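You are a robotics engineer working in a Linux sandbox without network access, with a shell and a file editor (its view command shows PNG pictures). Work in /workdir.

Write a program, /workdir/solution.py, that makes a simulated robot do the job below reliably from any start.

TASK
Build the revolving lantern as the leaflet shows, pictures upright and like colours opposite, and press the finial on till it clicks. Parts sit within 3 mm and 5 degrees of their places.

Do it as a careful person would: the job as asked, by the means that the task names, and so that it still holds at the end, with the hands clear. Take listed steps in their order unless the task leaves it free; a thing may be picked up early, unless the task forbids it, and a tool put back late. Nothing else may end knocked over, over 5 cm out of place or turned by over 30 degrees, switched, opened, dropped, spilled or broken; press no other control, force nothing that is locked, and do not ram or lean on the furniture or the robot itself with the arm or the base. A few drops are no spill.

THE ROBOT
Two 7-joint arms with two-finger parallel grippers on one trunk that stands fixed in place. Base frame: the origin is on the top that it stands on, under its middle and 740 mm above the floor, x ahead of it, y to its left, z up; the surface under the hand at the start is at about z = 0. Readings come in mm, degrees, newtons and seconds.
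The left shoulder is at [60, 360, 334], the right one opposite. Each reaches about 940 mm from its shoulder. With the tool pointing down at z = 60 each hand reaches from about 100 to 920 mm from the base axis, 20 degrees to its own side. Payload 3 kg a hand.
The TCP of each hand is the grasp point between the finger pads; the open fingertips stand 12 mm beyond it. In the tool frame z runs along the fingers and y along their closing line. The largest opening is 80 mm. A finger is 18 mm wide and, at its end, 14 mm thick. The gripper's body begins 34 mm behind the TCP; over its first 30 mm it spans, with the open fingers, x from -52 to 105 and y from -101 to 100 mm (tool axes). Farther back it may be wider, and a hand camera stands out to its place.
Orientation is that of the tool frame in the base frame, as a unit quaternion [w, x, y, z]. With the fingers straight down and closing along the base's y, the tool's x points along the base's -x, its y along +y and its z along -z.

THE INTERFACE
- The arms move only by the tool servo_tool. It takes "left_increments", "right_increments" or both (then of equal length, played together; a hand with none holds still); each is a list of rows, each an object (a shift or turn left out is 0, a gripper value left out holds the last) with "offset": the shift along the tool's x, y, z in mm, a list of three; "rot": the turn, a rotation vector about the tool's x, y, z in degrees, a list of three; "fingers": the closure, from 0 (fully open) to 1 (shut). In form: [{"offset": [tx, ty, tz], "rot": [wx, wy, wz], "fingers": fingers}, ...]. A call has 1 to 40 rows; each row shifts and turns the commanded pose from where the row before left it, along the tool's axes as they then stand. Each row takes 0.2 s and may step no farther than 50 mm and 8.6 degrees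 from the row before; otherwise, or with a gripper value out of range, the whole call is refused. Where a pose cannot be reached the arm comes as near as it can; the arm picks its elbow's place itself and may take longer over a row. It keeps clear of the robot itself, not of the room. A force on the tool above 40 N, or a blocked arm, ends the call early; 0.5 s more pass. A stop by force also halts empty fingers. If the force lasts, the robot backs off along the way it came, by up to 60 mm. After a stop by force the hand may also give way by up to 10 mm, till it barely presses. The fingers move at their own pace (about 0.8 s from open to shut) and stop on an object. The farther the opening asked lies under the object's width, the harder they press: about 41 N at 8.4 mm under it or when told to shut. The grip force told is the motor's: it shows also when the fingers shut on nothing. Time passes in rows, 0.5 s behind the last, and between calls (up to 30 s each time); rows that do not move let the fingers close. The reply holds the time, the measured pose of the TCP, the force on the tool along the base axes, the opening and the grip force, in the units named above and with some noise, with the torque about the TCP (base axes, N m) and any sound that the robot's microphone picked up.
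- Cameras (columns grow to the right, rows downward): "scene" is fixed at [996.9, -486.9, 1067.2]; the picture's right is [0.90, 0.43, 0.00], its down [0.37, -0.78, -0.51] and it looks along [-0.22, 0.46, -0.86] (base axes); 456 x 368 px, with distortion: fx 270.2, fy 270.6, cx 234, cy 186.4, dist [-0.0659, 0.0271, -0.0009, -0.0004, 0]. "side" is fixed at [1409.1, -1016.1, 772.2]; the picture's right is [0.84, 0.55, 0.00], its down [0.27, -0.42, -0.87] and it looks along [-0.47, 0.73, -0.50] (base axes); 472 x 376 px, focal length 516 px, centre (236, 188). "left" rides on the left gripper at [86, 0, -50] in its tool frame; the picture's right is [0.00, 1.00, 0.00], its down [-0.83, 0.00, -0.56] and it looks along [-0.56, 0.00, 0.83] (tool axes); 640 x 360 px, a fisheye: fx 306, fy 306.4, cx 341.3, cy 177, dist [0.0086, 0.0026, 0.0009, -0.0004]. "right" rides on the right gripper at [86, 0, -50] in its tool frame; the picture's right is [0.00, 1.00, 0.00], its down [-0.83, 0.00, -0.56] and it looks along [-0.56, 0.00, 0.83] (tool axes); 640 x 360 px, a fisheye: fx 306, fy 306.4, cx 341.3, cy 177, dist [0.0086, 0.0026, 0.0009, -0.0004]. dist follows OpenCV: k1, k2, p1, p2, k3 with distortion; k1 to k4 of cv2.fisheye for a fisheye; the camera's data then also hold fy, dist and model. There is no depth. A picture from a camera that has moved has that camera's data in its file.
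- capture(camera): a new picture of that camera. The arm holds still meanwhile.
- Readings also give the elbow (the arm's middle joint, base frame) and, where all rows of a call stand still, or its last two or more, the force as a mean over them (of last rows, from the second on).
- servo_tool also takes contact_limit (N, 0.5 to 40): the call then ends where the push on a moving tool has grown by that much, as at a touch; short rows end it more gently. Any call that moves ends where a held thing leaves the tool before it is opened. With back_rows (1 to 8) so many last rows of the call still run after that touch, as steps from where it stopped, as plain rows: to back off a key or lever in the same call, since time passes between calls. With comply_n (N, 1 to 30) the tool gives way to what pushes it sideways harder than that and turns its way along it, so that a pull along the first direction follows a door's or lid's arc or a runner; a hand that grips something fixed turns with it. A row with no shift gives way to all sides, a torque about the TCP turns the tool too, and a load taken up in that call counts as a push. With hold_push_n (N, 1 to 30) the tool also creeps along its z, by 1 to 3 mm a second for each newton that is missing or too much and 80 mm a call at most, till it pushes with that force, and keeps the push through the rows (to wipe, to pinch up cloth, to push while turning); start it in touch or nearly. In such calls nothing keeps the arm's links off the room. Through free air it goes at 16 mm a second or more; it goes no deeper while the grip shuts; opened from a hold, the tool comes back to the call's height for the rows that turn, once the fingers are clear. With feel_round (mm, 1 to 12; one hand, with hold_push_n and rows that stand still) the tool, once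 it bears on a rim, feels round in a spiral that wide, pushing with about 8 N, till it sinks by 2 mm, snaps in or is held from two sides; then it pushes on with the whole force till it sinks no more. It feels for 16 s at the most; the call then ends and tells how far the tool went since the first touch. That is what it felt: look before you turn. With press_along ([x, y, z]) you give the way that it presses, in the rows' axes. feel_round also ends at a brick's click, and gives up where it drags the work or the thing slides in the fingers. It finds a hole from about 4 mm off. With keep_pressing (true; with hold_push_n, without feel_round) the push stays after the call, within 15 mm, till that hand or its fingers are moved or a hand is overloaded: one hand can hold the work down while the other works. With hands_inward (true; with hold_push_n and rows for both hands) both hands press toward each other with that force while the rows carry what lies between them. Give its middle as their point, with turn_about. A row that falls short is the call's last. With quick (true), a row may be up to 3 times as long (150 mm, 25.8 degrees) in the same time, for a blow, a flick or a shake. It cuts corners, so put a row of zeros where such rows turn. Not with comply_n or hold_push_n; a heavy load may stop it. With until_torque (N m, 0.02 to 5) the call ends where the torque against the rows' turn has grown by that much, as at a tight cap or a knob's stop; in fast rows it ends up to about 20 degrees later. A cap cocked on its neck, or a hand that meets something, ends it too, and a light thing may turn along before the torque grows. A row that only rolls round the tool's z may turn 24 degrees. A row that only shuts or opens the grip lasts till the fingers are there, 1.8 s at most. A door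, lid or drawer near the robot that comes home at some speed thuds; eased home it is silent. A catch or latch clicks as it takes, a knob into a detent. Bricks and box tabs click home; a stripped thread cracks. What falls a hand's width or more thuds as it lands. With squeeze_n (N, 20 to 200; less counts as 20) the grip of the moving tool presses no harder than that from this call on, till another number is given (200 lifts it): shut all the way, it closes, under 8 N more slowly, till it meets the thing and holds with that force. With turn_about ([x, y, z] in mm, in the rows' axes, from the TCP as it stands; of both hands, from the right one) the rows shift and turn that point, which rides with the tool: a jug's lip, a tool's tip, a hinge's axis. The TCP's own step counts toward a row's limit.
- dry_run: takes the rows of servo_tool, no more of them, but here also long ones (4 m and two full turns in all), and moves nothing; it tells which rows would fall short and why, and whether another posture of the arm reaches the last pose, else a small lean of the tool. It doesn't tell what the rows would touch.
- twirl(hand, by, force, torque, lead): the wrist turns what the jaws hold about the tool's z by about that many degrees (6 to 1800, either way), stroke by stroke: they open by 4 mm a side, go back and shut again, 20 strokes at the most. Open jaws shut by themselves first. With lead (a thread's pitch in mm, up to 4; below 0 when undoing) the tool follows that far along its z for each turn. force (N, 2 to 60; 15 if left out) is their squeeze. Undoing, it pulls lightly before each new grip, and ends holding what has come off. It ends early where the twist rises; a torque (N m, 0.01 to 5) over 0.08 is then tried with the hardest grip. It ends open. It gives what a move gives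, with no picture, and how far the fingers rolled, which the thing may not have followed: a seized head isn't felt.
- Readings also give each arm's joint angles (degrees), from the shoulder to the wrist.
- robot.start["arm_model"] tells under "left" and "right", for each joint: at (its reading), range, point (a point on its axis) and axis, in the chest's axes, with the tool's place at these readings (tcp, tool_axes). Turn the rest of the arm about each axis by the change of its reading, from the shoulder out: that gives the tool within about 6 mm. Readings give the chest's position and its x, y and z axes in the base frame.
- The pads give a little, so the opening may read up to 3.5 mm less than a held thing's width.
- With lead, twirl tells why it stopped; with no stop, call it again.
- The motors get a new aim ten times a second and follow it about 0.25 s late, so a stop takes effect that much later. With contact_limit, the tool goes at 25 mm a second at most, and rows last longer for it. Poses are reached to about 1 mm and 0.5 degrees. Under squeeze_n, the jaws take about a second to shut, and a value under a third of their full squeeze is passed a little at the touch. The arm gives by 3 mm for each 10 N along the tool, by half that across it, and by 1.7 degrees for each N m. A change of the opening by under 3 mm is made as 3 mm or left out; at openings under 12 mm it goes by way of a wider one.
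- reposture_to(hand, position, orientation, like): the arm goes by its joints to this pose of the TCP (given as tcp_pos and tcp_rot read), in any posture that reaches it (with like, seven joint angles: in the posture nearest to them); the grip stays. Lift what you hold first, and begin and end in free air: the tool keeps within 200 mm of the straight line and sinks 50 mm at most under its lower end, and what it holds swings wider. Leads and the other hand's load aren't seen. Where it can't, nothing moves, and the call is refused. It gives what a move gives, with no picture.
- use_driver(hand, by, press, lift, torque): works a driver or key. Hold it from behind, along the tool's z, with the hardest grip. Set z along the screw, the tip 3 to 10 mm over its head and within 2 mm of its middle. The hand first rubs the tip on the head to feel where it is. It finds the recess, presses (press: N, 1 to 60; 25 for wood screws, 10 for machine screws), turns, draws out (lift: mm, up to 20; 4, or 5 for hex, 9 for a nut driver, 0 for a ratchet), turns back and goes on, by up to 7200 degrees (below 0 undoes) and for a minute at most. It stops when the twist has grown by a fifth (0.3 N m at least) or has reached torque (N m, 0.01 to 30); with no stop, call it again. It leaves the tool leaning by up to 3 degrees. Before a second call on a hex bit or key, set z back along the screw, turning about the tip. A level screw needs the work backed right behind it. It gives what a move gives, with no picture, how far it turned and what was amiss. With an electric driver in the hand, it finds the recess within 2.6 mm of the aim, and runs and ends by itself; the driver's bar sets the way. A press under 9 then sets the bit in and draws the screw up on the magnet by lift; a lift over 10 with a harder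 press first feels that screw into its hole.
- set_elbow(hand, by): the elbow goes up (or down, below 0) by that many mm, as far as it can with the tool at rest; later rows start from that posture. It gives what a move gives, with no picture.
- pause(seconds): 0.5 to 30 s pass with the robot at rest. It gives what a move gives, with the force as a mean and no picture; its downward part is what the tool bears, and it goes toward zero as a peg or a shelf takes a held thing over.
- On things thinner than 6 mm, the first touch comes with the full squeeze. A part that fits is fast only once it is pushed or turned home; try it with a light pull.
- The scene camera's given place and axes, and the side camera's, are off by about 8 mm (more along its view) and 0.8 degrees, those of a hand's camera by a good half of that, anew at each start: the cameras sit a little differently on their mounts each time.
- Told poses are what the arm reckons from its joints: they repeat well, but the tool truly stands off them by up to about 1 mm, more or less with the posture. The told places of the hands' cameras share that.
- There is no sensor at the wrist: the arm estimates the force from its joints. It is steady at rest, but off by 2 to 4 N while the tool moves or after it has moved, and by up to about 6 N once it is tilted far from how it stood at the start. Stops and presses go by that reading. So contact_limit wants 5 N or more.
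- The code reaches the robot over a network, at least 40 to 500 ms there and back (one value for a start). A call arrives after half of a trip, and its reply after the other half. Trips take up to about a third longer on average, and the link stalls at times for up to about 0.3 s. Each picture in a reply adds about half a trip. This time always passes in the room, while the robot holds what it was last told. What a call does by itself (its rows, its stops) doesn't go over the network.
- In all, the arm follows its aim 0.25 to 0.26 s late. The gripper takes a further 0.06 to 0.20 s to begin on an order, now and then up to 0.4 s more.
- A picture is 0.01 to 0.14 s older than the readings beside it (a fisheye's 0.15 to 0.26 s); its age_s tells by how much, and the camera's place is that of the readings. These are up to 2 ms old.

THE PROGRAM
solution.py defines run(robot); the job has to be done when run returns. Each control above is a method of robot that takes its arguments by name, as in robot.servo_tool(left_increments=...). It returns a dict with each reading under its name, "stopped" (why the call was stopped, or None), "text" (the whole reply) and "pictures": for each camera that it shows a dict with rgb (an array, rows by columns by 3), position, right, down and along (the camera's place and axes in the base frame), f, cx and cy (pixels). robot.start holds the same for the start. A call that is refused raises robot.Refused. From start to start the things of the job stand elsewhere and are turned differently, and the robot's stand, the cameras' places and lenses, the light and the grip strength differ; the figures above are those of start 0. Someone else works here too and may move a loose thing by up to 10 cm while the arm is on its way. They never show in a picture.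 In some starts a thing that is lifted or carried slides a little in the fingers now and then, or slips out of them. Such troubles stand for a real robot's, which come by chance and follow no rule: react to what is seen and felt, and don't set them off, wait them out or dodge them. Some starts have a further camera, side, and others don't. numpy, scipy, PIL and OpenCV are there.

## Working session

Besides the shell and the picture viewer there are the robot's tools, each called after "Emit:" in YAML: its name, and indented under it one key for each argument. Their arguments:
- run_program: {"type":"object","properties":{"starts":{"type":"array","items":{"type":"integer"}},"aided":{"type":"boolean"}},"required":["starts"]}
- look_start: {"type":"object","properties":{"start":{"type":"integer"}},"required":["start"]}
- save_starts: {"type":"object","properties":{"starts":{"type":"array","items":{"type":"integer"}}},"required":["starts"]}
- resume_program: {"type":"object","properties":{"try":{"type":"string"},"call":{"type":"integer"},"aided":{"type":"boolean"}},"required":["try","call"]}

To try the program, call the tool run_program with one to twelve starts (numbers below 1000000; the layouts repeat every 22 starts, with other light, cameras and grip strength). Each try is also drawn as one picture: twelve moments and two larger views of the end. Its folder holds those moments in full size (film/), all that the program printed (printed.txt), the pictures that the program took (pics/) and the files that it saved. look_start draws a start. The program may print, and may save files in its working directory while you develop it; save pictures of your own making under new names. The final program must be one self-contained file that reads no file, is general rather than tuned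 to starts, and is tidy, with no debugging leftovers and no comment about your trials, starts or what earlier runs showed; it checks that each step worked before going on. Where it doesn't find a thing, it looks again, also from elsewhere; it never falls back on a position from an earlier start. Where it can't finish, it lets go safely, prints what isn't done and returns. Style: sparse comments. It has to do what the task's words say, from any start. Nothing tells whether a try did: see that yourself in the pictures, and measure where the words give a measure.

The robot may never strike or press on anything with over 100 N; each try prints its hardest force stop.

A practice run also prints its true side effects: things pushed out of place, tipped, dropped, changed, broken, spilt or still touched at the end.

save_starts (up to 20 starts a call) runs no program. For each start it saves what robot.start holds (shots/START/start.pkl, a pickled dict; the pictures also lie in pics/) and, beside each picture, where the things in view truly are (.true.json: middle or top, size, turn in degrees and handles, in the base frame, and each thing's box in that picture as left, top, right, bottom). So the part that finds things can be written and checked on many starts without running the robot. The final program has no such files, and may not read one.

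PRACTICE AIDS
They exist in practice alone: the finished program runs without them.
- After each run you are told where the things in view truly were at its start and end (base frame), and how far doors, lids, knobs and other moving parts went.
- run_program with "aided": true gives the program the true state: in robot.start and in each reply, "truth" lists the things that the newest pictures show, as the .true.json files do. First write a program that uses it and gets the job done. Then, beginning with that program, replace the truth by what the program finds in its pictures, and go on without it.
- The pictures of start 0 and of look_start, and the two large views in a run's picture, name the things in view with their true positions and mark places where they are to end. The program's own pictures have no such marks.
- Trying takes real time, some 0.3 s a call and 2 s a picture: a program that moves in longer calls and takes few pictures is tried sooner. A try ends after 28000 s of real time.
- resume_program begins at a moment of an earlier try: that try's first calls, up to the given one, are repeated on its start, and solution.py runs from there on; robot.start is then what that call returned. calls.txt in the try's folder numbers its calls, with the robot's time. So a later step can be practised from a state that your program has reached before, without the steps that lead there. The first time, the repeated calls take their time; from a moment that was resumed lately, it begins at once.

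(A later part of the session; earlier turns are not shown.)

```bash
cd /workdir && ls && wc -l src/*.py && ls runs | tail -15 && ls dev
```

```text
dev
pics
runs
shots
solution.py
src
start0
view
   91 src/a_geom.py
  167 src/b_arm.py
   64 src/c_parts.py
  112 src/d_view.py
   96 src/e_find.py
  142 src/f_fit.py
   81 src/f_mounts.py
   88 src/g_scene.py
  104 src/h_plan.py
  166 src/i_body.py
  315 src/j_build.py
  377 src/k_builder.py
   13 src/l_run.py
 1816 total
026_start39
026_start40
026_start41
026_start42
026_start43
026_start44
027_start39
028_start39
029_start39
030_start39
031_start39
032_start39
033_start39
034_start39
035_start39
build.py
cp.py
data.py
det.py
det2.py
det3.py
det4.py
dims.py
draw.py
e1.py
e2.py
e3.py
e4.py
e5.py
e6.py
e7.py
e8.py
e9.py
est.py
ev.sh
exp.py
feas.py
feas2.py
feas3.py
feas4.py
feas5.py
fv.py
hooks.py
kin.py
lg.sh
lib0.py
load.py
m1.py
m2.py
m3.py
m4.py
m5.py
meas.py
mk.sh
mock.py
montage.py
par.sh
plan1.py
res.py
show.py
st.py
sub.py
t1.py
t10.py
t11.py
t12.py
t13.py
t14.py
t15.py
t16.py
t17.py
t18.py
t2.py
t3.py
t4.py
t5.py
t6.py
t7.py
t8.py
t9.py
tab.py
tab2.py
top.py
vis.py
world0.py
x1.py
x2.py
x3.py
x4.py
```

```bash
cd /workdir && cat src/j_build.py
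```

```text
# ---------------------------------------------------------------- how each part is handled

def grips(tips, tilts, along=(0,), aside=(0,)):
    """Grips from above that bring the fingertips down to the given height."""
    return np.array([tool_pose((x, y, tips + 12 * np.cos(np.radians(t)) + 9 * abs(np.sin(np.radians(t)))), 0, t)
                     for t, x, y in grid(tilts, along, aside)])


def turns(count):
    return np.array([pose(yaw=a) for a in np.arange(count) * 360 / count])


def lying_grip(yaw, tilt):
    """A grip on the lying finial from any side."""
    middle = pose(6.6 * abs(np.sin(np.radians(yaw))), yaw=yaw)
    back = (1.5 + 9 * abs(np.sin(np.radians(tilt))) - 9.5) / np.cos(np.radians(tilt)) + 12
    return inv(FINIAL_REST) @ middle @ tool_pose((0, 0, 9.5), 0, tilt) @ pose(z=-back)


# turns: how often a grip repeats around the part; width: between the pads; opening: on the way to it;
# entry: length of the way into its seat; support: what it is built on; seats: its places there.
Handling = namedtuple('Handling', 'grips turns width opening entry support seats')
ROUND = 24
HANDLING = {
    'light': Handling(grips(6.5, range(-50, 51, 10)), ROUND, 40, 56, 4, 'base', [pose(z=18)]),
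    'spindle': Handling(grips(60, range(-50, 51, 10)), ROUND, 6, 26, 12, 'light', [pose(z=6)]),
    'drum': Handling(grips(57, range(-40, 41, 10)), ROUND, 14, 34, 54, 'light', [pose(z=33)]),
    'post': Handling(grips(98, range(-50, 51, 5)), 4, 16, 30, 11, 'base', [pose(x, y, 7) for x, y in CORNERS]),
    'panel': Handling(grips(88, range(-30, 31, 5), (-25, 0, 25)), 2, 4, 15, 121, 'base', turns(4) @ pose(0, 53, 18)),
    'frame': Handling(grips(1.5, range(-30, 31, 10), aside=(-53.15, 53.15)), 4, 33.5, 52, 11, 'base', [pose(z=128)]),
    'roof': Handling(grips(37, range(-50, 51, 10)), 4, 26, 46, 8, 'frame', [pose(z=4)]),
    'finial': Handling(np.array([tool_pose((0, 0, 9.5), 0, s * t) @ pose(z=-7.5) for t in range(65, 86, 5)
                                 for s in (-1, 1)]), ROUND, 21, 42, 8, 'roof', [pose(z=53)]),
}
LYING_SIDES = grid([yaw for yaw in range(0, 360, 15) if yaw % 180 not in (45, 60, 120, 135)], range(-40, 41, 10))
LYING_GRIPS = np.array([lying_grip(*side) for side in LYING_SIDES])
HOVER = 60.
# Where to try next if a part stands on the rim of its seat.
PECKS = np.vstack([[(0, 0), (0, 0)], circle(1.3, 4)[[0, 2, 1, 3]], circle(2.3, 8)[[1, 5, 3, 7, 0, 4, 2, 6]]])

# Tool poses whose camera looks at the origin from all sides, and the boxes by which a hand hides things.
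LOOKOUTS = np.array([pose(yaw=side) @ tool_pose(apply(pose(pitch=rise), (-far, 0, 0)), pan, 90 - rise, 180) @ inv(CAMERA)
                     for side, rise, far, pan in grid(range(0, 360, 15), (20, 30, 40, 50), (270, 340, 420), (-30, 0, 30))])
PALM = [box(30, 101, -115, -34), box(35, 22, -95, -42, 75)]

Grasp = namedtuple('Grasp', 'hand name grip start')


def level(T):
    return pose(*T[:3, 3], yaw_of(T))


def facing(seat, T, count):
    """The seat turned about its axis as near to T as the part's symmetry allows."""
    yaw = yaw_of(inv(seat) @ T)
    return seat @ pose(yaw=yaw if count == ROUND else np.round(yaw * count / 360) * 360 / count)


def refit(views, shape, T, others, pivot, tight, wide, rises=(0,)):
    """A pose near T or, if that fits clearly better, one farther off, higher or lower; and its share."""
    near = fit(views, shape, T, tight, others, pivot, (5, 3, 2))
    reaches = (14, 7, 4, 2) if len(rises) == 1 else (7, 4, 2)
    far = max((fit(views, shape, moved(T, rise * UP), wide, others, pivot, reaches) for rise in rises), key=lambda f: f[1])
    return far if far[1] > near[1] + .11 else near


# ---------------------------------------------------------------- picking and placing

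class Hands(Body):
    def call(self, control, **arguments):
        stopped = super().call(control, **arguments)
        for hand, load in self.loads.items():
            if load and self.gap(hand) < .55 * HANDLING[kind_of(load.name)].width:
                self.scene.poses[load.name], self.loads[hand] = self.held(hand), None
                raise Missing(load.name, 'slipped out of the fingers')
        return stopped

    def locate(self, hand, name):
        """Measures a part from close by, with the stand that it is in."""
        scene, view = self.scene, self.look(hand)
        whole, before = scene.carriers.get(name, name), scene.poses[name]
        T, share = scene.pinpoint(whole, [view], scene.poses[whole])
        if share < .35:
            raise Missing(whole)
        scene.move(whole, T)
        if whole != name:
            start = T @ SEATS[whole][name] if whole in SEATS else scene.poses[name]
            T, share = scene.pinpoint(name, [view], start)
            if share < .35 and kind_of(name) == 'panel':
                raise Missing(name)
            # Wood hardly shows against the wood of its stand.
            scene.move(name, T if share > .3 else start)
        if np.linalg.norm((scene.poses[name] - before)[:3, 3]) > 9:
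            raise Failed(f'the {kind_of(name)} has been shifted')

    def grasp(self, grasp):
        hand, name, grip, start = grasp
        h = HANDLING[kind_of(name)]
        self.park(OTHER[hand])
        self.fingers(hand, h.opening)
        self.travel(hand, start)
        self.locate(hand, name)
        goal = self.scene.poses[name] @ grip
        self.glide(hand, moved(goal, 28 * UP), 60)
        self.glide(hand, goal, 25, contact_limit=8)
        if np.linalg.norm((self.tool(hand) - goal)[:3, 3]) > 2.5:
            raise Missing(name, 'could not be reached')
        self.fingers(hand, 0)
        if not .55 * h.width < self.gap(hand) < h.width + (12 if name == 'finial' else 3):
            raise Missing(name, 'was missed')

    def pick(self, grasp):
        hand, name = grasp.hand, grasp.name
        self.grasp(grasp)
        T, carrier = self.scene.poses.pop(name), self.scene.carriers.pop(name, None)
        in_hand = inv(self.tool(hand)) @ T
        in_hand[1, 3] = inv(grasp.grip)[1, 3]
        origin = level(inv(self.scene.poses[carrier]) @ T) if carrier else T
        self.loads[hand] = Load(name, in_hand, grasp.start, carrier, origin)
        self.nudge(hand, 25 * UP, 30)
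        among_posts = np.linalg.norm((T - self.scene.poses['base'])[:2, 3]) < 80
        self.nudge(hand, max(HOVER - 25, HANDLING[kind_of(name)].entry * among_posts) * UP, 80)

    def release(self, hand, T, carrier=None):
        """Lets go of the part, which then is at T, and rises."""
        name, self.loads[hand] = self.loads[hand].name, None
        self.scene.poses[name] = T
        if carrier:
            self.scene.carriers[name] = carrier
        self.fingers(hand, HANDLING[kind_of(name)].opening)
        self.nudge(hand, 45 * UP, 60)

    def set_down(self, hand, T):
        """Lowers the part from over T till it rests on the table."""
        goal = T @ inv(self.loads[hand].in_hand)
        self.glide(hand, moved(goal, 12 * UP), 50)
        self.glide(hand, moved(goal, -5 * UP), 12, contact_limit=5)
        self.release(hand, T)

    def post_witness(self, hand, seat):
        """Brings the other hand's camera to where it shows the held part and its seat from the side, if it can."""
        other, tool, kind = OTHER[hand], self.tool(hand), kind_of(self.loads[hand].name)
        now = self.joints(hand)[None]
        seated = self.arms[hand].follow(now, moved(tool, (seat - self.held(hand))[:3, 3])[None], 6)
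        busy = self.bulk(hand, np.vstack([now, seated[~np.isnan(seated[:, 0])]]), 25)
        middle = tool[:3, 3] * [1, 1, .5]
        tools = moved(LOOKOUTS, middle)
        tools = tools[(tools[:, 0, 3] > 450) & ((tools[:, 1, 3] - middle[1]) * self.arms[other].side < 0)]
        scores, starts = rate(self.arms[other], tools, [0 * UP], self.gap(other), self.obstacles() + busy, self.joints(other))
        screens = self.scene.solids() + placed(tool, PALM + finger_boxes(self.gap(hand)))
        targets = [cover(solids_of(kind, self.held(hand)))[:, :3], apply(pose(*seat[:2, 3], 20), np.c_[circle(70), [0] * 12])]
        for k in np.flatnonzero(scores):
            eye = (tools[k] @ CAMERA)[:3, 3]
            shown = [np.mean(cast(screens, eye, unit(p - eye)).min(0) > np.linalg.norm(p - eye, axis=1)) for p in targets]
            scores[k] *= np.prod(shown) * (.2 + abs(unit(middle - eye) @ tool[:3, 1])) * 300 / np.linalg.norm(middle - eye)
        for k in np.argsort(-scores)[:min(3, (scores > .05).sum())]:
            log('NOTE witness', round(scores[k], 2), (tools[k] @ CAMERA)[:3, 3] - middle)  #DEV
            try:
                self.travel(other, starts[k])
                return [other]
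            except NoWay:
                continue
        return []

    def watch(self, hands, support, but=(), first=False):
        """Pictures from the hands that agree on where the lantern or a stand is; this is measured anew."""
        scene, views = self.scene, [self.look(hand, past_load=False, settle=hand == hands[0]) for hand in hands]
        whole = scene.carriers.get(support, support)
        firm = [whole] + [n for n in scene.riders(whole) if kind_of(n) in ('post', 'frame') and n not in but]
        firm = ['roof'] if support == 'roof' else firm
        scene.move(whole, moved(scene.poses[whole], -first * scene.poses[whole][2, 3] * UP))
        start, wide = scene.poses[firm[0]], [6, 6, 1, .2, .2, 6]
        shape = [s for n in firm for s in solids_of(n, inv(start) @ scene.poses[n])]
        others, load = scene.solids(firm), self.loads[hands[0]]
        others += solids_of(load.name, self.held(hands[0])) if load else []
        found, share = refit(views[:1], shape, start, others, start, wide if first else [.5, .5, .4, .1, .1, .3], wide)
        if first and share < .3:
            raise Missing(whole)
        scene.move(whole, level(found) @ inv(start) @ scene.poses[whole])
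        for view in views[1:]:
            view.fingers += views[0].fingers + placed(views[0].tool, PALM)
            seen, share = fit([view], shape, found, [1.5, 1.5, 1.5, .15, .15, .15], others, reaches=(5, 3, 2))
            if share > .3:
                view.pose = found @ inv(seen) @ view.pose
        return views

    def sight(self, hands, support, first=False):
        """Measures what the held part goes on and, in the same pictures, the part, which may have slid in the fingers."""
        hand, scene, load = hands[0], self.scene, self.loads[hands[0]]
        views = self.watch(hands, support, first=first)
        T, _ = refit(views, LOOKS[kind_of(load.name)], self.held(hand), scene.solids(), self.tool(hand),
                     [.7, .4, .7, .15, .7, .15], [2.5, .4, 2.5, .15, 4, .15], range(-24, 13, 4))
        if np.abs(T - self.held(hand))[:3, 3].max() > 3: log('NOTE slid', (T - self.held(hand))[:3, 3].round(1))  #DEV
        self.loads[hand] = load._replace(in_hand=inv(self.tool(hand)) @ T)
        if first and support in ('light', 'frame'):
            scene.poses[support] = fit(views, SHAPES[support], scene.poses[support], [.7, .7, .3, 0, 0, .5],
                                       scene.solids([support]) + solids_of(load.name, T), reaches=(4, 2))[0]

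    def insert(self, hand, support, seat):
        """Brings the held part from over its seat down into it, lets go and checks it."""
        name, whole = self.loads[hand].name, self.scene.carriers.get(support, support)
        h, hands = HANDLING[kind_of(name)], [hand] + self.post_witness(hand, self.scene.poses[support] @ seat)

        def goal(rise, aside=(0, 0)):
            T = facing(level(self.scene.poses[support]) @ seat, self.held(hand), h.turns)
            return moved(T @ inv(self.loads[hand].in_hand), [*aside, rise])

        def short():
            return (self.tool(hand) - goal(0))[2, 3]

        def entered():
            return short() < .85 * h.entry - 1

        self.sight(hands, support, first=True)
        self.glide(hand, goal(h.entry + 9), 40)
        self.sight(hands, support)
        pushes, self.clicked = 0, False
        for attempt, aside in enumerate(PECKS):
            aside = aside * (not entered())
            self.glide(hand, goal(min(short(), h.entry) + 3, aside), 15)
            # It is to bear lightly on its seat: a light part may bounce out if it is dropped the last bit.
            if self.glide(hand, goal(-2, aside), 15, contact_limit=7):
                self.nudge(hand, -1.5 * UP, 10)
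            self.sight(hands, support)
            log('   SHORT', name, short(), (self.tool(hand) - goal(0))[:2, 3])  #DEV
            if entered() and name == 'finial':
                self.press(hand)
                pushes += 2
            elif entered() and 1.8 < short() < 12 and name != 'spindle':
                self.nudge(hand, -(short() + 8) * UP, 10, contact_limit=12)
                self.sight(hands, support)
                pushes += 1
                log('   PUSHED', name, short(), (self.tool(hand) - goal(0))[:2, 3])  #DEV
            strained = attempt < 2 and np.linalg.norm((self.tool(hand) - goal(0))[:2, 3]) > 2
            if self.clicked if name == 'finial' else short() < 2.4 and not strained:
                self.release(hand, goal(0) @ self.loads[hand].in_hand, whole)
                return self.check(hands, name, support)
            if pushes > 3:
                break
        raise Failed(f'the {kind_of(name)} does not go into its place')

    def press(self, hand):
        """Presses the held part down, harder and harder, till it clicks; then takes the load off."""
        depth = 0
        while not self.clicked and depth < 24:
            if self.nudge(hand, -3 * UP, 10, contact_limit=40):
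                return
            depth += 3
            log('NOTE press', self.force(hand)[2], self.clicked)  #DEV
        self.nudge(hand, max(depth - 2, 0) * UP, 20)

    def put_back(self, hand):
        load = self.loads[hand]
        self.travel(hand, load.start)
        if load.carrier:
            self.insert(hand, load.carrier, load.origin)
        else:
            self.set_down(hand, load.origin)

    def check(self, hands, name, support):
        """Looks whether a part that was let go sits in its place; if it does not, it counts as loose again."""
        views = self.watch(hands, support, [name])
        seat = self.scene.poses[name]
        T, share = refit(views, LOOKS[kind_of(name)], seat, self.scene.solids([name]), seat,
                         [1, 1, .5, .5, .5, 1], [4, 4, 1.5, 3, 3, 4], (1, 5, 9, 13))
        off = inv(seat) @ T
        log('   CHECK', round(share, 2), off[:3, 3], lean_of(off))  #DEV
        if share < .25:
            del self.scene.carriers[name]
            raise Missing(name, 'does not show in its place')
        if name != 'finial' and (max(np.hypot(*off[:2, 3]), off[2, 3]) > 3 or lean_of(off) > 5):
            self.scene.poses[name] = T
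            del self.scene.carriers[name]
            raise Failed(f'the {kind_of(name)} does not sit right')

    def seek(self, name, hand):
        """Finds a thing anew: looks from where the hand is, then from the best points of the survey."""
        kind, scene, last = kind_of(name), self.scene, self.scene.poses[name][:3, 3]
        lost = [name] + scene.riders(name)

        def remoteness(lookout):
            eye = apply(inv(self.arms[lookout[0]].frames(lookout[1])[0, 7] @ CAMERA), last)
            return np.linalg.norm(eye)**3 / eye[2]**2

        views = [self.look(hand)]
        for hand, q in sorted([(h, self.posture(h, *v)) for h in HANDS for v in SURVEY], key=remoteness)[:6]:
            self.park(OTHER[hand])
            self.travel(hand, q)
            views.append(self.look(hand))
            if len(views) < 3:
                continue
            fits = [(*scene.pinpoint(name, views, seat), carrier) for carrier, seat in self.vacancies(name)]
            T, share, carrier = max(fits, key=lambda f: f[1], default=(None, 0, None))
            if share > .45:
                scene.poses[name], scene.carriers[name] = T, carrier
                return
            if kind in PROBES:
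                span = 50 * len(views)
                maps = Maps(views, scene.solids(lost), (max(last[0] - span, 440), min(last[0] + span, 960)),
                            (last[1] - span, last[1] + span))
                if scene.find(kind, views, maps) > FOUND:
                    scene.carriers.pop(name, None)
                    return
        raise Lost(f'the {kind} is nowhere to be seen')

    def vacancies(self, name):
        """The free places for a part in the lantern and in the stands, as (carrier, pose)."""
        kind, scene, places = kind_of(name), self.scene, []
        if kind in HANDLING and scene.carriers.get(HANDLING[kind].support, HANDLING[kind].support) == 'base':
            places += [('base', level(scene.poses[HANDLING[kind].support]) @ seat) for seat in HANDLING[kind].seats]
        places += [(stand, scene.poses[stand] @ seats[name]) for stand, seats in SEATS.items() if name in seats]
        taken = [T for other, T in scene.poses.items() if kind_of(other) == kind and other != name]
        return [(c, T) for c, T in places if all(np.linalg.norm((T - other)[:3, 3]) > 20 for other in taken)]
```

```bash
cd /workdir && cat src/k_builder.py src/l_run.py
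```

```text
# ---------------------------------------------------------------- choosing what to do

Reach = namedtuple('Reach', 'scores grips starts')
Plan = namedtuple('Plan', 'score grasp seat start hope')
GOOD = .1
STAND_PLAY = 41.


def merit(plans):
    return np.prod([plan.score + .01 * plan.hope for plan in plans])


def outlook(grips):
    """Upright grips on the middle are best; a camera that leans over the fingers sees less of what they hold."""
    lean = grips[:, 0, 2]
    sight = np.exp(-(lean / np.where(lean > 0, .6, 1.1))**2 - (grips[:, 0, 3] / 50)**2)
    return .3 + .7 * sight / sight.max()


def slides(balls, shift, others, room):
    """Whether balls can be moved by shift while they keep that much room, or as much as they have now."""
    path = balls + np.linspace(0, 1, int(np.linalg.norm(shift) / 8) + 2)[:, None, None] * np.r_[shift, 0]
    gaps = clearances(others, path, 20).min(1)
    return gaps.min() > min(room, gaps[0] - .5)


class Planner(Hands):
    def __init__(self, robot):
        super().__init__(robot)
        self.homes, self.yellow = {}, set()
        self.unlucky = []

    def parts(self, kind):
        return sorted(name for name in self.scene.poses if kind_of(name) == kind)

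    def waiting(self, kind):
        return [name for name in self.parts(kind) if self.scene.carriers.get(name) != 'base']

    def finished(self):
        """The scene as it will be when only the finial is left."""
        scene = self.scene.copy()
        for kind, h in list(HANDLING.items())[:-1]:
            scene.poses.update(zip(self.parts(kind), level(scene.poses[h.support]) @ np.array(h.seats)))
        return scene

    def reach(self, hand, kind, poses, ways, solids, grips=None):
        """For a part at each pose and each grip: the score, the grip turned as is best, and the joints to start in."""
        h = HANDLING[kind]
        turned = turns(h.turns) @ h.grips[:, None] if grips is None else grips[:, None]
        tools = np.asarray(poses)[:, None, None] @ turned
        shape = tools.shape[:3]
        ways = [np.broadcast_to(np.reshape(way, (-1, 1, 1, 3)), shape + (3,)).reshape(-1, 3) for way in ways]
        scores, starts = rate(self.arms[hand], tools.reshape(-1, 4, 4), ways, h.opening, solids, self.joints(hand))
        for side, q in self.unlucky:
            scores *= 1 - .7 * (side == hand) * np.exp(-dot(starts - q, starts - q) / .3)
        at = (*np.indices(shape[:2]), scores.reshape(shape).argmax(2))
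        return Reach(scores.reshape(shape)[at], turned[at[1:]], starts.reshape(shape + (7,))[at])

    def seatings(self, kind, scene):
        h = HANDLING[kind]
        seats = level(scene.poses[h.support]) @ np.array(h.seats)
        return [self.reach(hand, kind, seats, [(h.entry + 30) * UP], self.obstacles(scene=scene)) for hand in HANDS]

    def plans(self, name, poses, scene, seatings, but=()):
        """The best plan for a part from each of the poses to each of its seats."""
        kind = kind_of(name)
        picks = [self.reach(hand, kind, poses, [HOVER * UP], self.obstacles([name, *but], scene)) for hand in HANDS]
        scores = np.stack([pick.scores[:, None] * place.scores for pick, place in zip(picks, seatings)], 2)
        scores *= outlook(HANDLING[kind].grips)

        def best(i, seat):
            a, k = np.unravel_index(scores[i, seat].argmax(), scores.shape[2:])
            grasp = Grasp(HANDS[a], name, picks[a].grips[i, k], picks[a].starts[i, k])
            # It counts for a little if one end at least is within reach of a hand.
            hope = (max(r.scores[i].max() for r in picks) + .1) * (max(r.scores[seat].max() for r in seatings) + .1)
            return Plan(scores[i, seat, a, k], grasp, seat, seatings[a].starts[seat, k], hope)

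        return [[best(i, seat) for seat in range(scores.shape[1])] for i in range(len(poses))]

    def prospects(self, name, poses, scene):
        plans = self.plans(name, poses, scene, self.seatings(kind_of(name), scene))
        return np.array([row[0].score for row in plans])

    def assign(self, kind, scene, seatings, but=()):
        """Shares the free seats out among the waiting parts of a kind, with like colours opposite."""
        h, names = HANDLING[kind], self.waiting(kind)
        seats = (scene.poses[h.support] @ np.array(h.seats))[:, :3, 3]
        taken = {name: np.linalg.norm(seats - scene.poses[name][:3, 3], axis=1).argmin()
                 for name in self.parts(kind) if name not in names}
        table = [self.plans(name, [scene.poses[name]], scene, seatings, but)[0] for name in names]
        orders = itertools.permutations(set(range(len(seats))) - set(taken.values()))
        if kind == 'panel':
            orders = [order for order in orders if len({(seat + (name in self.yellow)) % 2 for name, seat in
                                                        [*taken.items(), *zip(names, order)]}) == 1]
        return max(([row[seat] for row, seat in zip(table, order)] for order in orders), key=merit)

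    def most_urgent(self, kind, plans):
        """The hardest of the good plans goes first, unless it gets easier once other parts are out of its way."""
        if max(plan.score for plan in plans) < GOOD:
            return max(plans, key=lambda plan: plan.score)
        alone = self.assign(kind, self.scene, self.seatings(kind, self.scene), self.waiting(kind))
        return min([(a.score**3 / plan.score**2, plan) for a, plan in zip(alone, plans) if plan.score >= GOOD],
                   key=lambda option: option[0])[1]

    def shifts(self, whole, kind):
        """What it would do for the parts of a kind to slide a stand or the base this way or that."""
        scene, movers = self.scene, [whole] + self.scene.riders(whole)
        T, seatings = scene.poses[whole], self.seatings(kind, scene)
        empty = [stand for stand in SEATS if not scene.riders(stand)]
        balls = cover([s for name in movers for s in solids_of(name, scene.poses[name])])
        # A panel would slide along its slot.
        steps = grid([0], range(-80, 81, 8), [0]) if whole == 'panel stand' else grid(*[range(-72, 73, 18)] * 2, [0])
        for shift in steps @ T[:3, :3].T:
            if (np.linalg.norm((T - self.homes[whole])[:2, 3] + shift[:2]) < STAND_PLAY
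                    and slides(balls, shift, scene.solids(movers + empty) + self.clutter, 4)):
                trial = scene.copy()
                trial.move(whole, moved(T, shift))
                plans = self.assign(kind, trial, self.seatings(kind, trial) if whole == 'base' else seatings)
                bump = 1 if slides(balls, shift, scene.solids(movers), 4) else .2
                yield merit(plans) * bump * np.exp(-np.linalg.norm(shift) / 100), whole, shift

    def handle(self, names, shift):
        """The best grasp on one of the parts by which to drag what they stand in, with its score."""
        scene, kind, best = self.scene, kind_of(names[0]), (0, None)
        h, whole = HANDLING[kind], scene.carriers[names[0]]
        movers = [whole] + scene.riders(whole)
        middle = np.mean([scene.poses[name][:3, 3] for name in movers], 0)
        for hand, name, counter in itertools.product(HANDS, names, (1, 0) if kind == 'post' else (0,)):
            at, ways = [scene.poses[name]], [HOVER * UP, shift, shift + HOVER * UP]
            # A post is best turned as far as its hole allows, against the way that the whole would swing.
            swing = np.clip(np.cross(at[0][:3, 3] - middle, unit(shift))[2], -12, 12) * (kind == 'post')
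            every = (pose(yaw=-swing * counter) @ turns(h.turns)[:, None] @ h.grips).reshape(-1, 4, 4)
            free = self.reach(hand, kind, at, ways[:1], self.obstacles([name]), every)
            pull = self.reach(hand, kind, at, ways, self.obstacles(movers), every)
            scores = np.minimum(free.scores, pull.scores)[0] * np.tile(outlook(h.grips), h.turns)
            scores /= 1 + (swing * (1 - counter) / 8)**2
            k = scores.argmax()
            if scores[k] > best[0]:
                best = scores[k], Grasp(hand, name, every[k], pull.starts[0, k])
        return best

    def holds_on_finial(self, poses, scene):
        """For each hand, the ways to take the lying finial from any side; best is across it."""
        across = .3 + .7 * np.cos(np.radians(LYING_SIDES[:, 0]))**2
        found = [self.reach(hand, 'finial', poses, [HOVER * UP], self.obstacles(['finial'], scene), LYING_GRIPS)
                 for hand in HANDS]
        return [(reach, reach.scores * across) for reach in found]

    def finial_in_reach(self, poses, scene):
        return np.max([reach.scores.max(1) for reach, _ in self.holds_on_finial(poses, scene)], 0)

    def strokes(self, name, worth):
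        """Pushes that take a part to a better place: what each is worth, where the post starts, and its way."""
        T, others, found = self.scene.poses[name], self.scene.solids([name]) + self.clutter, []
        balls = cover(solids_of(name, T))
        middle = balls[0, :3] if name == 'finial' else T[:3, 3]
        for heading in range(0, 360, 15):
            along = pose(yaw=heading)[:3, 0]
            back = ((middle - balls[:, :3]) @ along + balls[:, 3]).max() + 13
            start = pose(*(middle - back * along)[:2], 2.5, heading)
            post = cover(solids_of('post', start))
            for length in (20, 35, 55, 80, 110):
                shift, way = length * along, (length + 5) * along
                if not (middle[0] + shift[0] < max(middle[0], 880) and clearances(others, post).min() > 4
                        and slides(balls, shift, others, 8) and slides(post, way, others, 4)):
                    break
                found.append((moved(T, shift), np.exp(-length / 100), start, way))
        if not found:
            raise Failed(f'the {name} is hemmed in')
        ends, shortness, starts, ways = (np.array(x) for x in zip(*found))
        values = worth(ends)
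        return values * (values > GOOD) * shortness, starts, ways

    def sweeps(self, hand, strokes):
        values, starts, ways = strokes
        reach = self.reach(hand, 'post', starts, [HOVER * UP, ways, ways + HOVER * UP], self.obstacles())
        return reach._replace(scores=reach.scores * values[:, None])


# ---------------------------------------------------------------- building

class Builder(Planner):
    def pull(self, grasp, shift):
        hand, whole = grasp.hand, self.scene.carriers[grasp.name]
        self.grasp(grasp)
        before = self.tool(hand)
        self.nudge(hand, shift, 20, contact_limit=10)
        self.scene.move(whole, moved(self.scene.poses[whole], (self.tool(hand) - before)[:3, 3] * [1, 1, 0]))
        self.fingers(hand, HANDLING[kind_of(grasp.name)].opening)
        self.nudge(hand, HOVER * UP, 60)
        self.locate(hand, grasp.name)

    def drag(self, kind, plans):
        """Slides a stand or the base a little, by a part in it, so that more parts of the kind can be built in."""
        options = [option for whole in (kind + ' stand', 'base') for option in self.shifts(whole, kind)]
        for value, whole, shift in sorted(options, key=lambda option: -option[0]):
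            if value < 2 * merit(plans):
                break
            names = [name for name in self.scene.riders(whole) if kind_of(name) == ('post' if whole == 'base' else kind)]
            score, grasp = self.handle(names, shift) if names else (0, None)
            if score > GOOD:
                log('DRAG', whole, grasp.name, grasp.hand, shift.round(), round(value, 3), round(merit(plans), 3), round(score, 2))  #DEV
                self.pull(grasp, shift)
                if whole == 'base':
                    # A second grip sets the post square again.
                    self.pull(self.handle([grasp.name], 0 * UP)[1] or grasp, 0 * UP)
                return True
        return False

    def rake(self, name, worth):
        """Pushes a low part that the hands cannot get at, with a post, to a place of more worth."""
        posts = [post for post in self.parts('post') if len(self.waiting('panel')) == 4]
        strokes, options = self.strokes(name, worth), [(0, None, None)]
        for hand in HANDS:
            sweeps = self.sweeps(hand, strokes).scores.max(0)
            for post in posts:
                pick = self.reach(hand, 'post', [self.scene.poses[post]], [HOVER * UP], self.obstacles([post]))
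                scores = sweeps * pick.scores[0] * outlook(HANDLING['post'].grips)
                k = scores.argmax()
                options.append((scores[k], k, Grasp(hand, post, pick.grips[0, k], pick.starts[0, k])))
        score, k, grasp = max(options, key=lambda option: option[0])
        log('RAKE', name, score, grasp and grasp[:2], k)  #DEV
        if score < .01:
            return False
        hand = grasp.hand
        self.pick(grasp)
        for _ in range(4):
            sweeps = self.sweeps(hand, strokes)
            i = sweeps.scores[:, k].argmax()
            if not sweeps.scores[i, k]:
                break
            start = strokes[1][i] @ sweeps.grips[i, k]
            log('STROKE', strokes[0][i], sweeps.scores[i, k], strokes[1][i][:3, 3], strokes[2][i])  #DEV
            self.travel(hand, sweeps.starts[i, k])
            self.glide(hand, start, 25, contact_limit=6)
            self.nudge(hand, strokes[2][i], 15, contact_limit=8)
            self.nudge(hand, -3 * unit(strokes[2][i]), 15)
            self.nudge(hand, HOVER * UP, 60)
            self.scene.move(name, moved(self.scene.poses[name], strokes[2][i] - 5 * unit(strokes[2][i])))
            self.seek(name, hand)
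            if worth([self.scene.poses[name]])[0] > GOOD:
                break
            strokes = self.strokes(name, worth)
        self.put_back(hand)
        return True

    def carry_finial(self):
        """Lays the finial down where and how it can be taken for the last step."""
        T, finished = self.scene.poses['finial'], self.finished()
        taken = self.scene.solids(['finial']) + self.clutter + solids_of('frame', self.homes['frame'])
        spots = grid(range(550, 851, 30), range(-450, 451, 30), [10], [0])
        spots = spots[clearances(taken, spots) > 48]
        poses = np.array([pose(x, y) @ turn @ FINIAL_REST for x, y, _, _ in spots for turn in turns(ROUND)])
        values = self.prospects('finial', poses, finished).reshape(len(spots), ROUND)
        values = np.prod([np.roll(values, k, 1) for k in (-1, 0, 1)], 0).ravel()**(1 / 3)
        # Failing that, it goes where the other hand can take it over.
        shared = [self.reach(hand, 'finial', poses, [HOVER * UP], self.obstacles(['finial'], finished),
                             np.array([lying_grip(0, 0), lying_grip(180, 0)])).scores.max(1) for hand in HANDS]
        values = np.maximum(values, .3 * np.min(shared, 0) + .002)
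        options = [(0, None, None, None)]
        for hand, (pick, scores) in zip(HANDS, self.holds_on_finial([T], self.scene)):
            ks = np.argsort(-scores[0])[:min(16, (scores > 0).sum())]
            if len(ks):
                put = self.reach(hand, 'finial', poses, [HOVER * UP], self.obstacles(['finial']), LYING_GRIPS[ks])
                total = values[:, None] * put.scores * scores[0, ks]**2
                i, j = np.unravel_index(total.argmax(), total.shape)
                grasp = Grasp(hand, 'finial', LYING_GRIPS[ks[j]], pick.starts[0, ks[j]])
                options.append((total[i, j], grasp, poses[i], put.starts[i, j]))
                log('   carry option', hand, LYING_SIDES[ks[j]], scores[0, ks[j]], put.scores[i, j], values[i], poses[i][:2, 3], yaw_of(poses[i] @ inv(FINIAL_REST)))  #DEV
        score, grasp, spot, start = max(options, key=lambda option: option[0])
        if not score:
            return False
        self.pick(grasp)
        self.travel(grasp.hand, start)
        self.set_down(grasp.hand, spot)
        self.find_finial(grasp.hand)
        return True

    def find_finial(self, hand):
        """The finial may roll or turn as it is let go."""
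        view, (x, y) = self.look(hand), self.scene.poses['finial'][:2, 3]
        maps = Maps([view], self.scene.solids(['finial']), (x - 70, x + 70), (y - 70, y + 70))
        if self.scene.find('finial', [view], maps) <= FOUND:
            raise Missing('finial')

    def bring_out_finial(self):
        """Fetches the finial early if it would be out of reach once the lantern stands."""
        def in_reach(scene):
            return self.finial_in_reach([self.scene.poses['finial']], scene)[0] > 2 * GOOD

        if not in_reach(self.finished()):
            if not in_reach(self.scene):
                self.rake('finial', lambda poses: self.finial_in_reach(poses, self.scene) / 2)
            if in_reach(self.scene):
                self.carry_finial()

    def make_room(self, kind, plans):
        if kind in ('post', 'panel'):
            return self.drag(kind, plans)
        if kind == 'finial':
            return self.carry_finial()
        return kind in LOOSE and self.rake(kind, lambda poses: self.prospects(kind, poses, self.scene))

    def add(self, kind):
        """Builds in one part of that kind, after making room if need be."""
        for tries_left in (3, 2, 1, 0):
            plans = self.assign(kind, self.scene, self.seatings(kind, self.scene))
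            log('PLANS', [(p.grasp.name, p.grasp.hand[0], p.seat, round(float(p.score), 2)) for p in plans])  #DEV
            if min(p.score for p in plans) > (GOOD if kind == 'light' else 2.5 * GOOD) or not tries_left or not self.make_room(kind, plans):
                break
        plan = self.most_urgent(kind, plans)
        hand, h = plan.grasp.hand, HANDLING[kind]
        if not plan.score:
            raise Failed(f'the {kind} is out of reach')
        log('JOB', plan.grasp.name, hand, plan.seat, round(plan.score, 2), 'tilt', round(np.degrees(np.arcsin(-inv(plan.grasp.grip)[0, 2]))))  #DEV
        self.pick(plan.grasp)
        self.travel(hand, plan.start)
        self.insert(hand, h.support, h.seats[plan.seat])

    def recover(self, trouble):
        """Frees the hands, and looks for what went missing."""
        low = min(HANDS, key=lambda hand: self.tool(hand)[2, 3])
        if not self.loads[low]:
            self.fingers(low, min(self.gap(low) + 12, 80))
        self.nudge(low, np.clip(260 - self.tool(low)[2, 3], 0, 50) * UP, 40)
        if isinstance(trouble, Missing):
            self.seek(trouble.name, low)
            self.homes[trouble.name] = self.scene.poses[trouble.name]
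        for hand in HANDS:
            if self.loads[hand]:
                self.put_back(hand)

    def persist(self, action, *arguments):
        trouble, self.unlucky = None, []
        for _ in range(6):
            try:
                if trouble:
                    self.recover(trouble)
                if action == self.add and not self.waiting(*arguments):
                    return
                return action(*arguments)
            except Lost:
                raise
            except Failed as failure:
                log('TROUBLE', failure)  #DEV
                trouble = failure
                self.unlucky += self.aims.items()
        raise trouble

    def begin(self):
        views = self.get_bearings()
        self.homes = dict(self.scene.poses)
        self.yellow = set(sorted(self.parts('panel'), key=lambda panel: self.scene.yellowness(panel, views))[2:])

    def build(self):
        for kind in HANDLING:
            if kind != 'finial' and self.waiting(kind):
                self.persist(self.bring_out_finial)
            while self.waiting(kind):
                self.persist(self.add, kind)
                checkpoint(self, f'{kind}{len(self.waiting(kind))}')  #DEV

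    def withdraw(self):
        """Sets down what the hands still hold, and takes them out of the way."""
        for hand in HANDS:
            for action in (self.put_back, self.lower, self.park):
                try:
                    if self.loads[hand] or action == self.park:
                        action(hand)
                except Failed as failure:
                    print(failure)

    def lower(self, hand):
        self.nudge(hand, -self.tool(hand)[2, 3] * UP, 25, contact_limit=6)
        self.release(hand, self.held(hand))


def run(robot):
    builder = Builder(robot)
    try:
        builder.begin()
        builder.build()
        print('The lantern is built.')
    except Failed as failure:
        left = [kind for kind in HANDLING if builder.waiting(kind) or not builder.parts(kind)]
        print(f'Not finished, since {failure}. Not built in: {", ".join(left)}.')
    finally:
        builder.withdraw()
```

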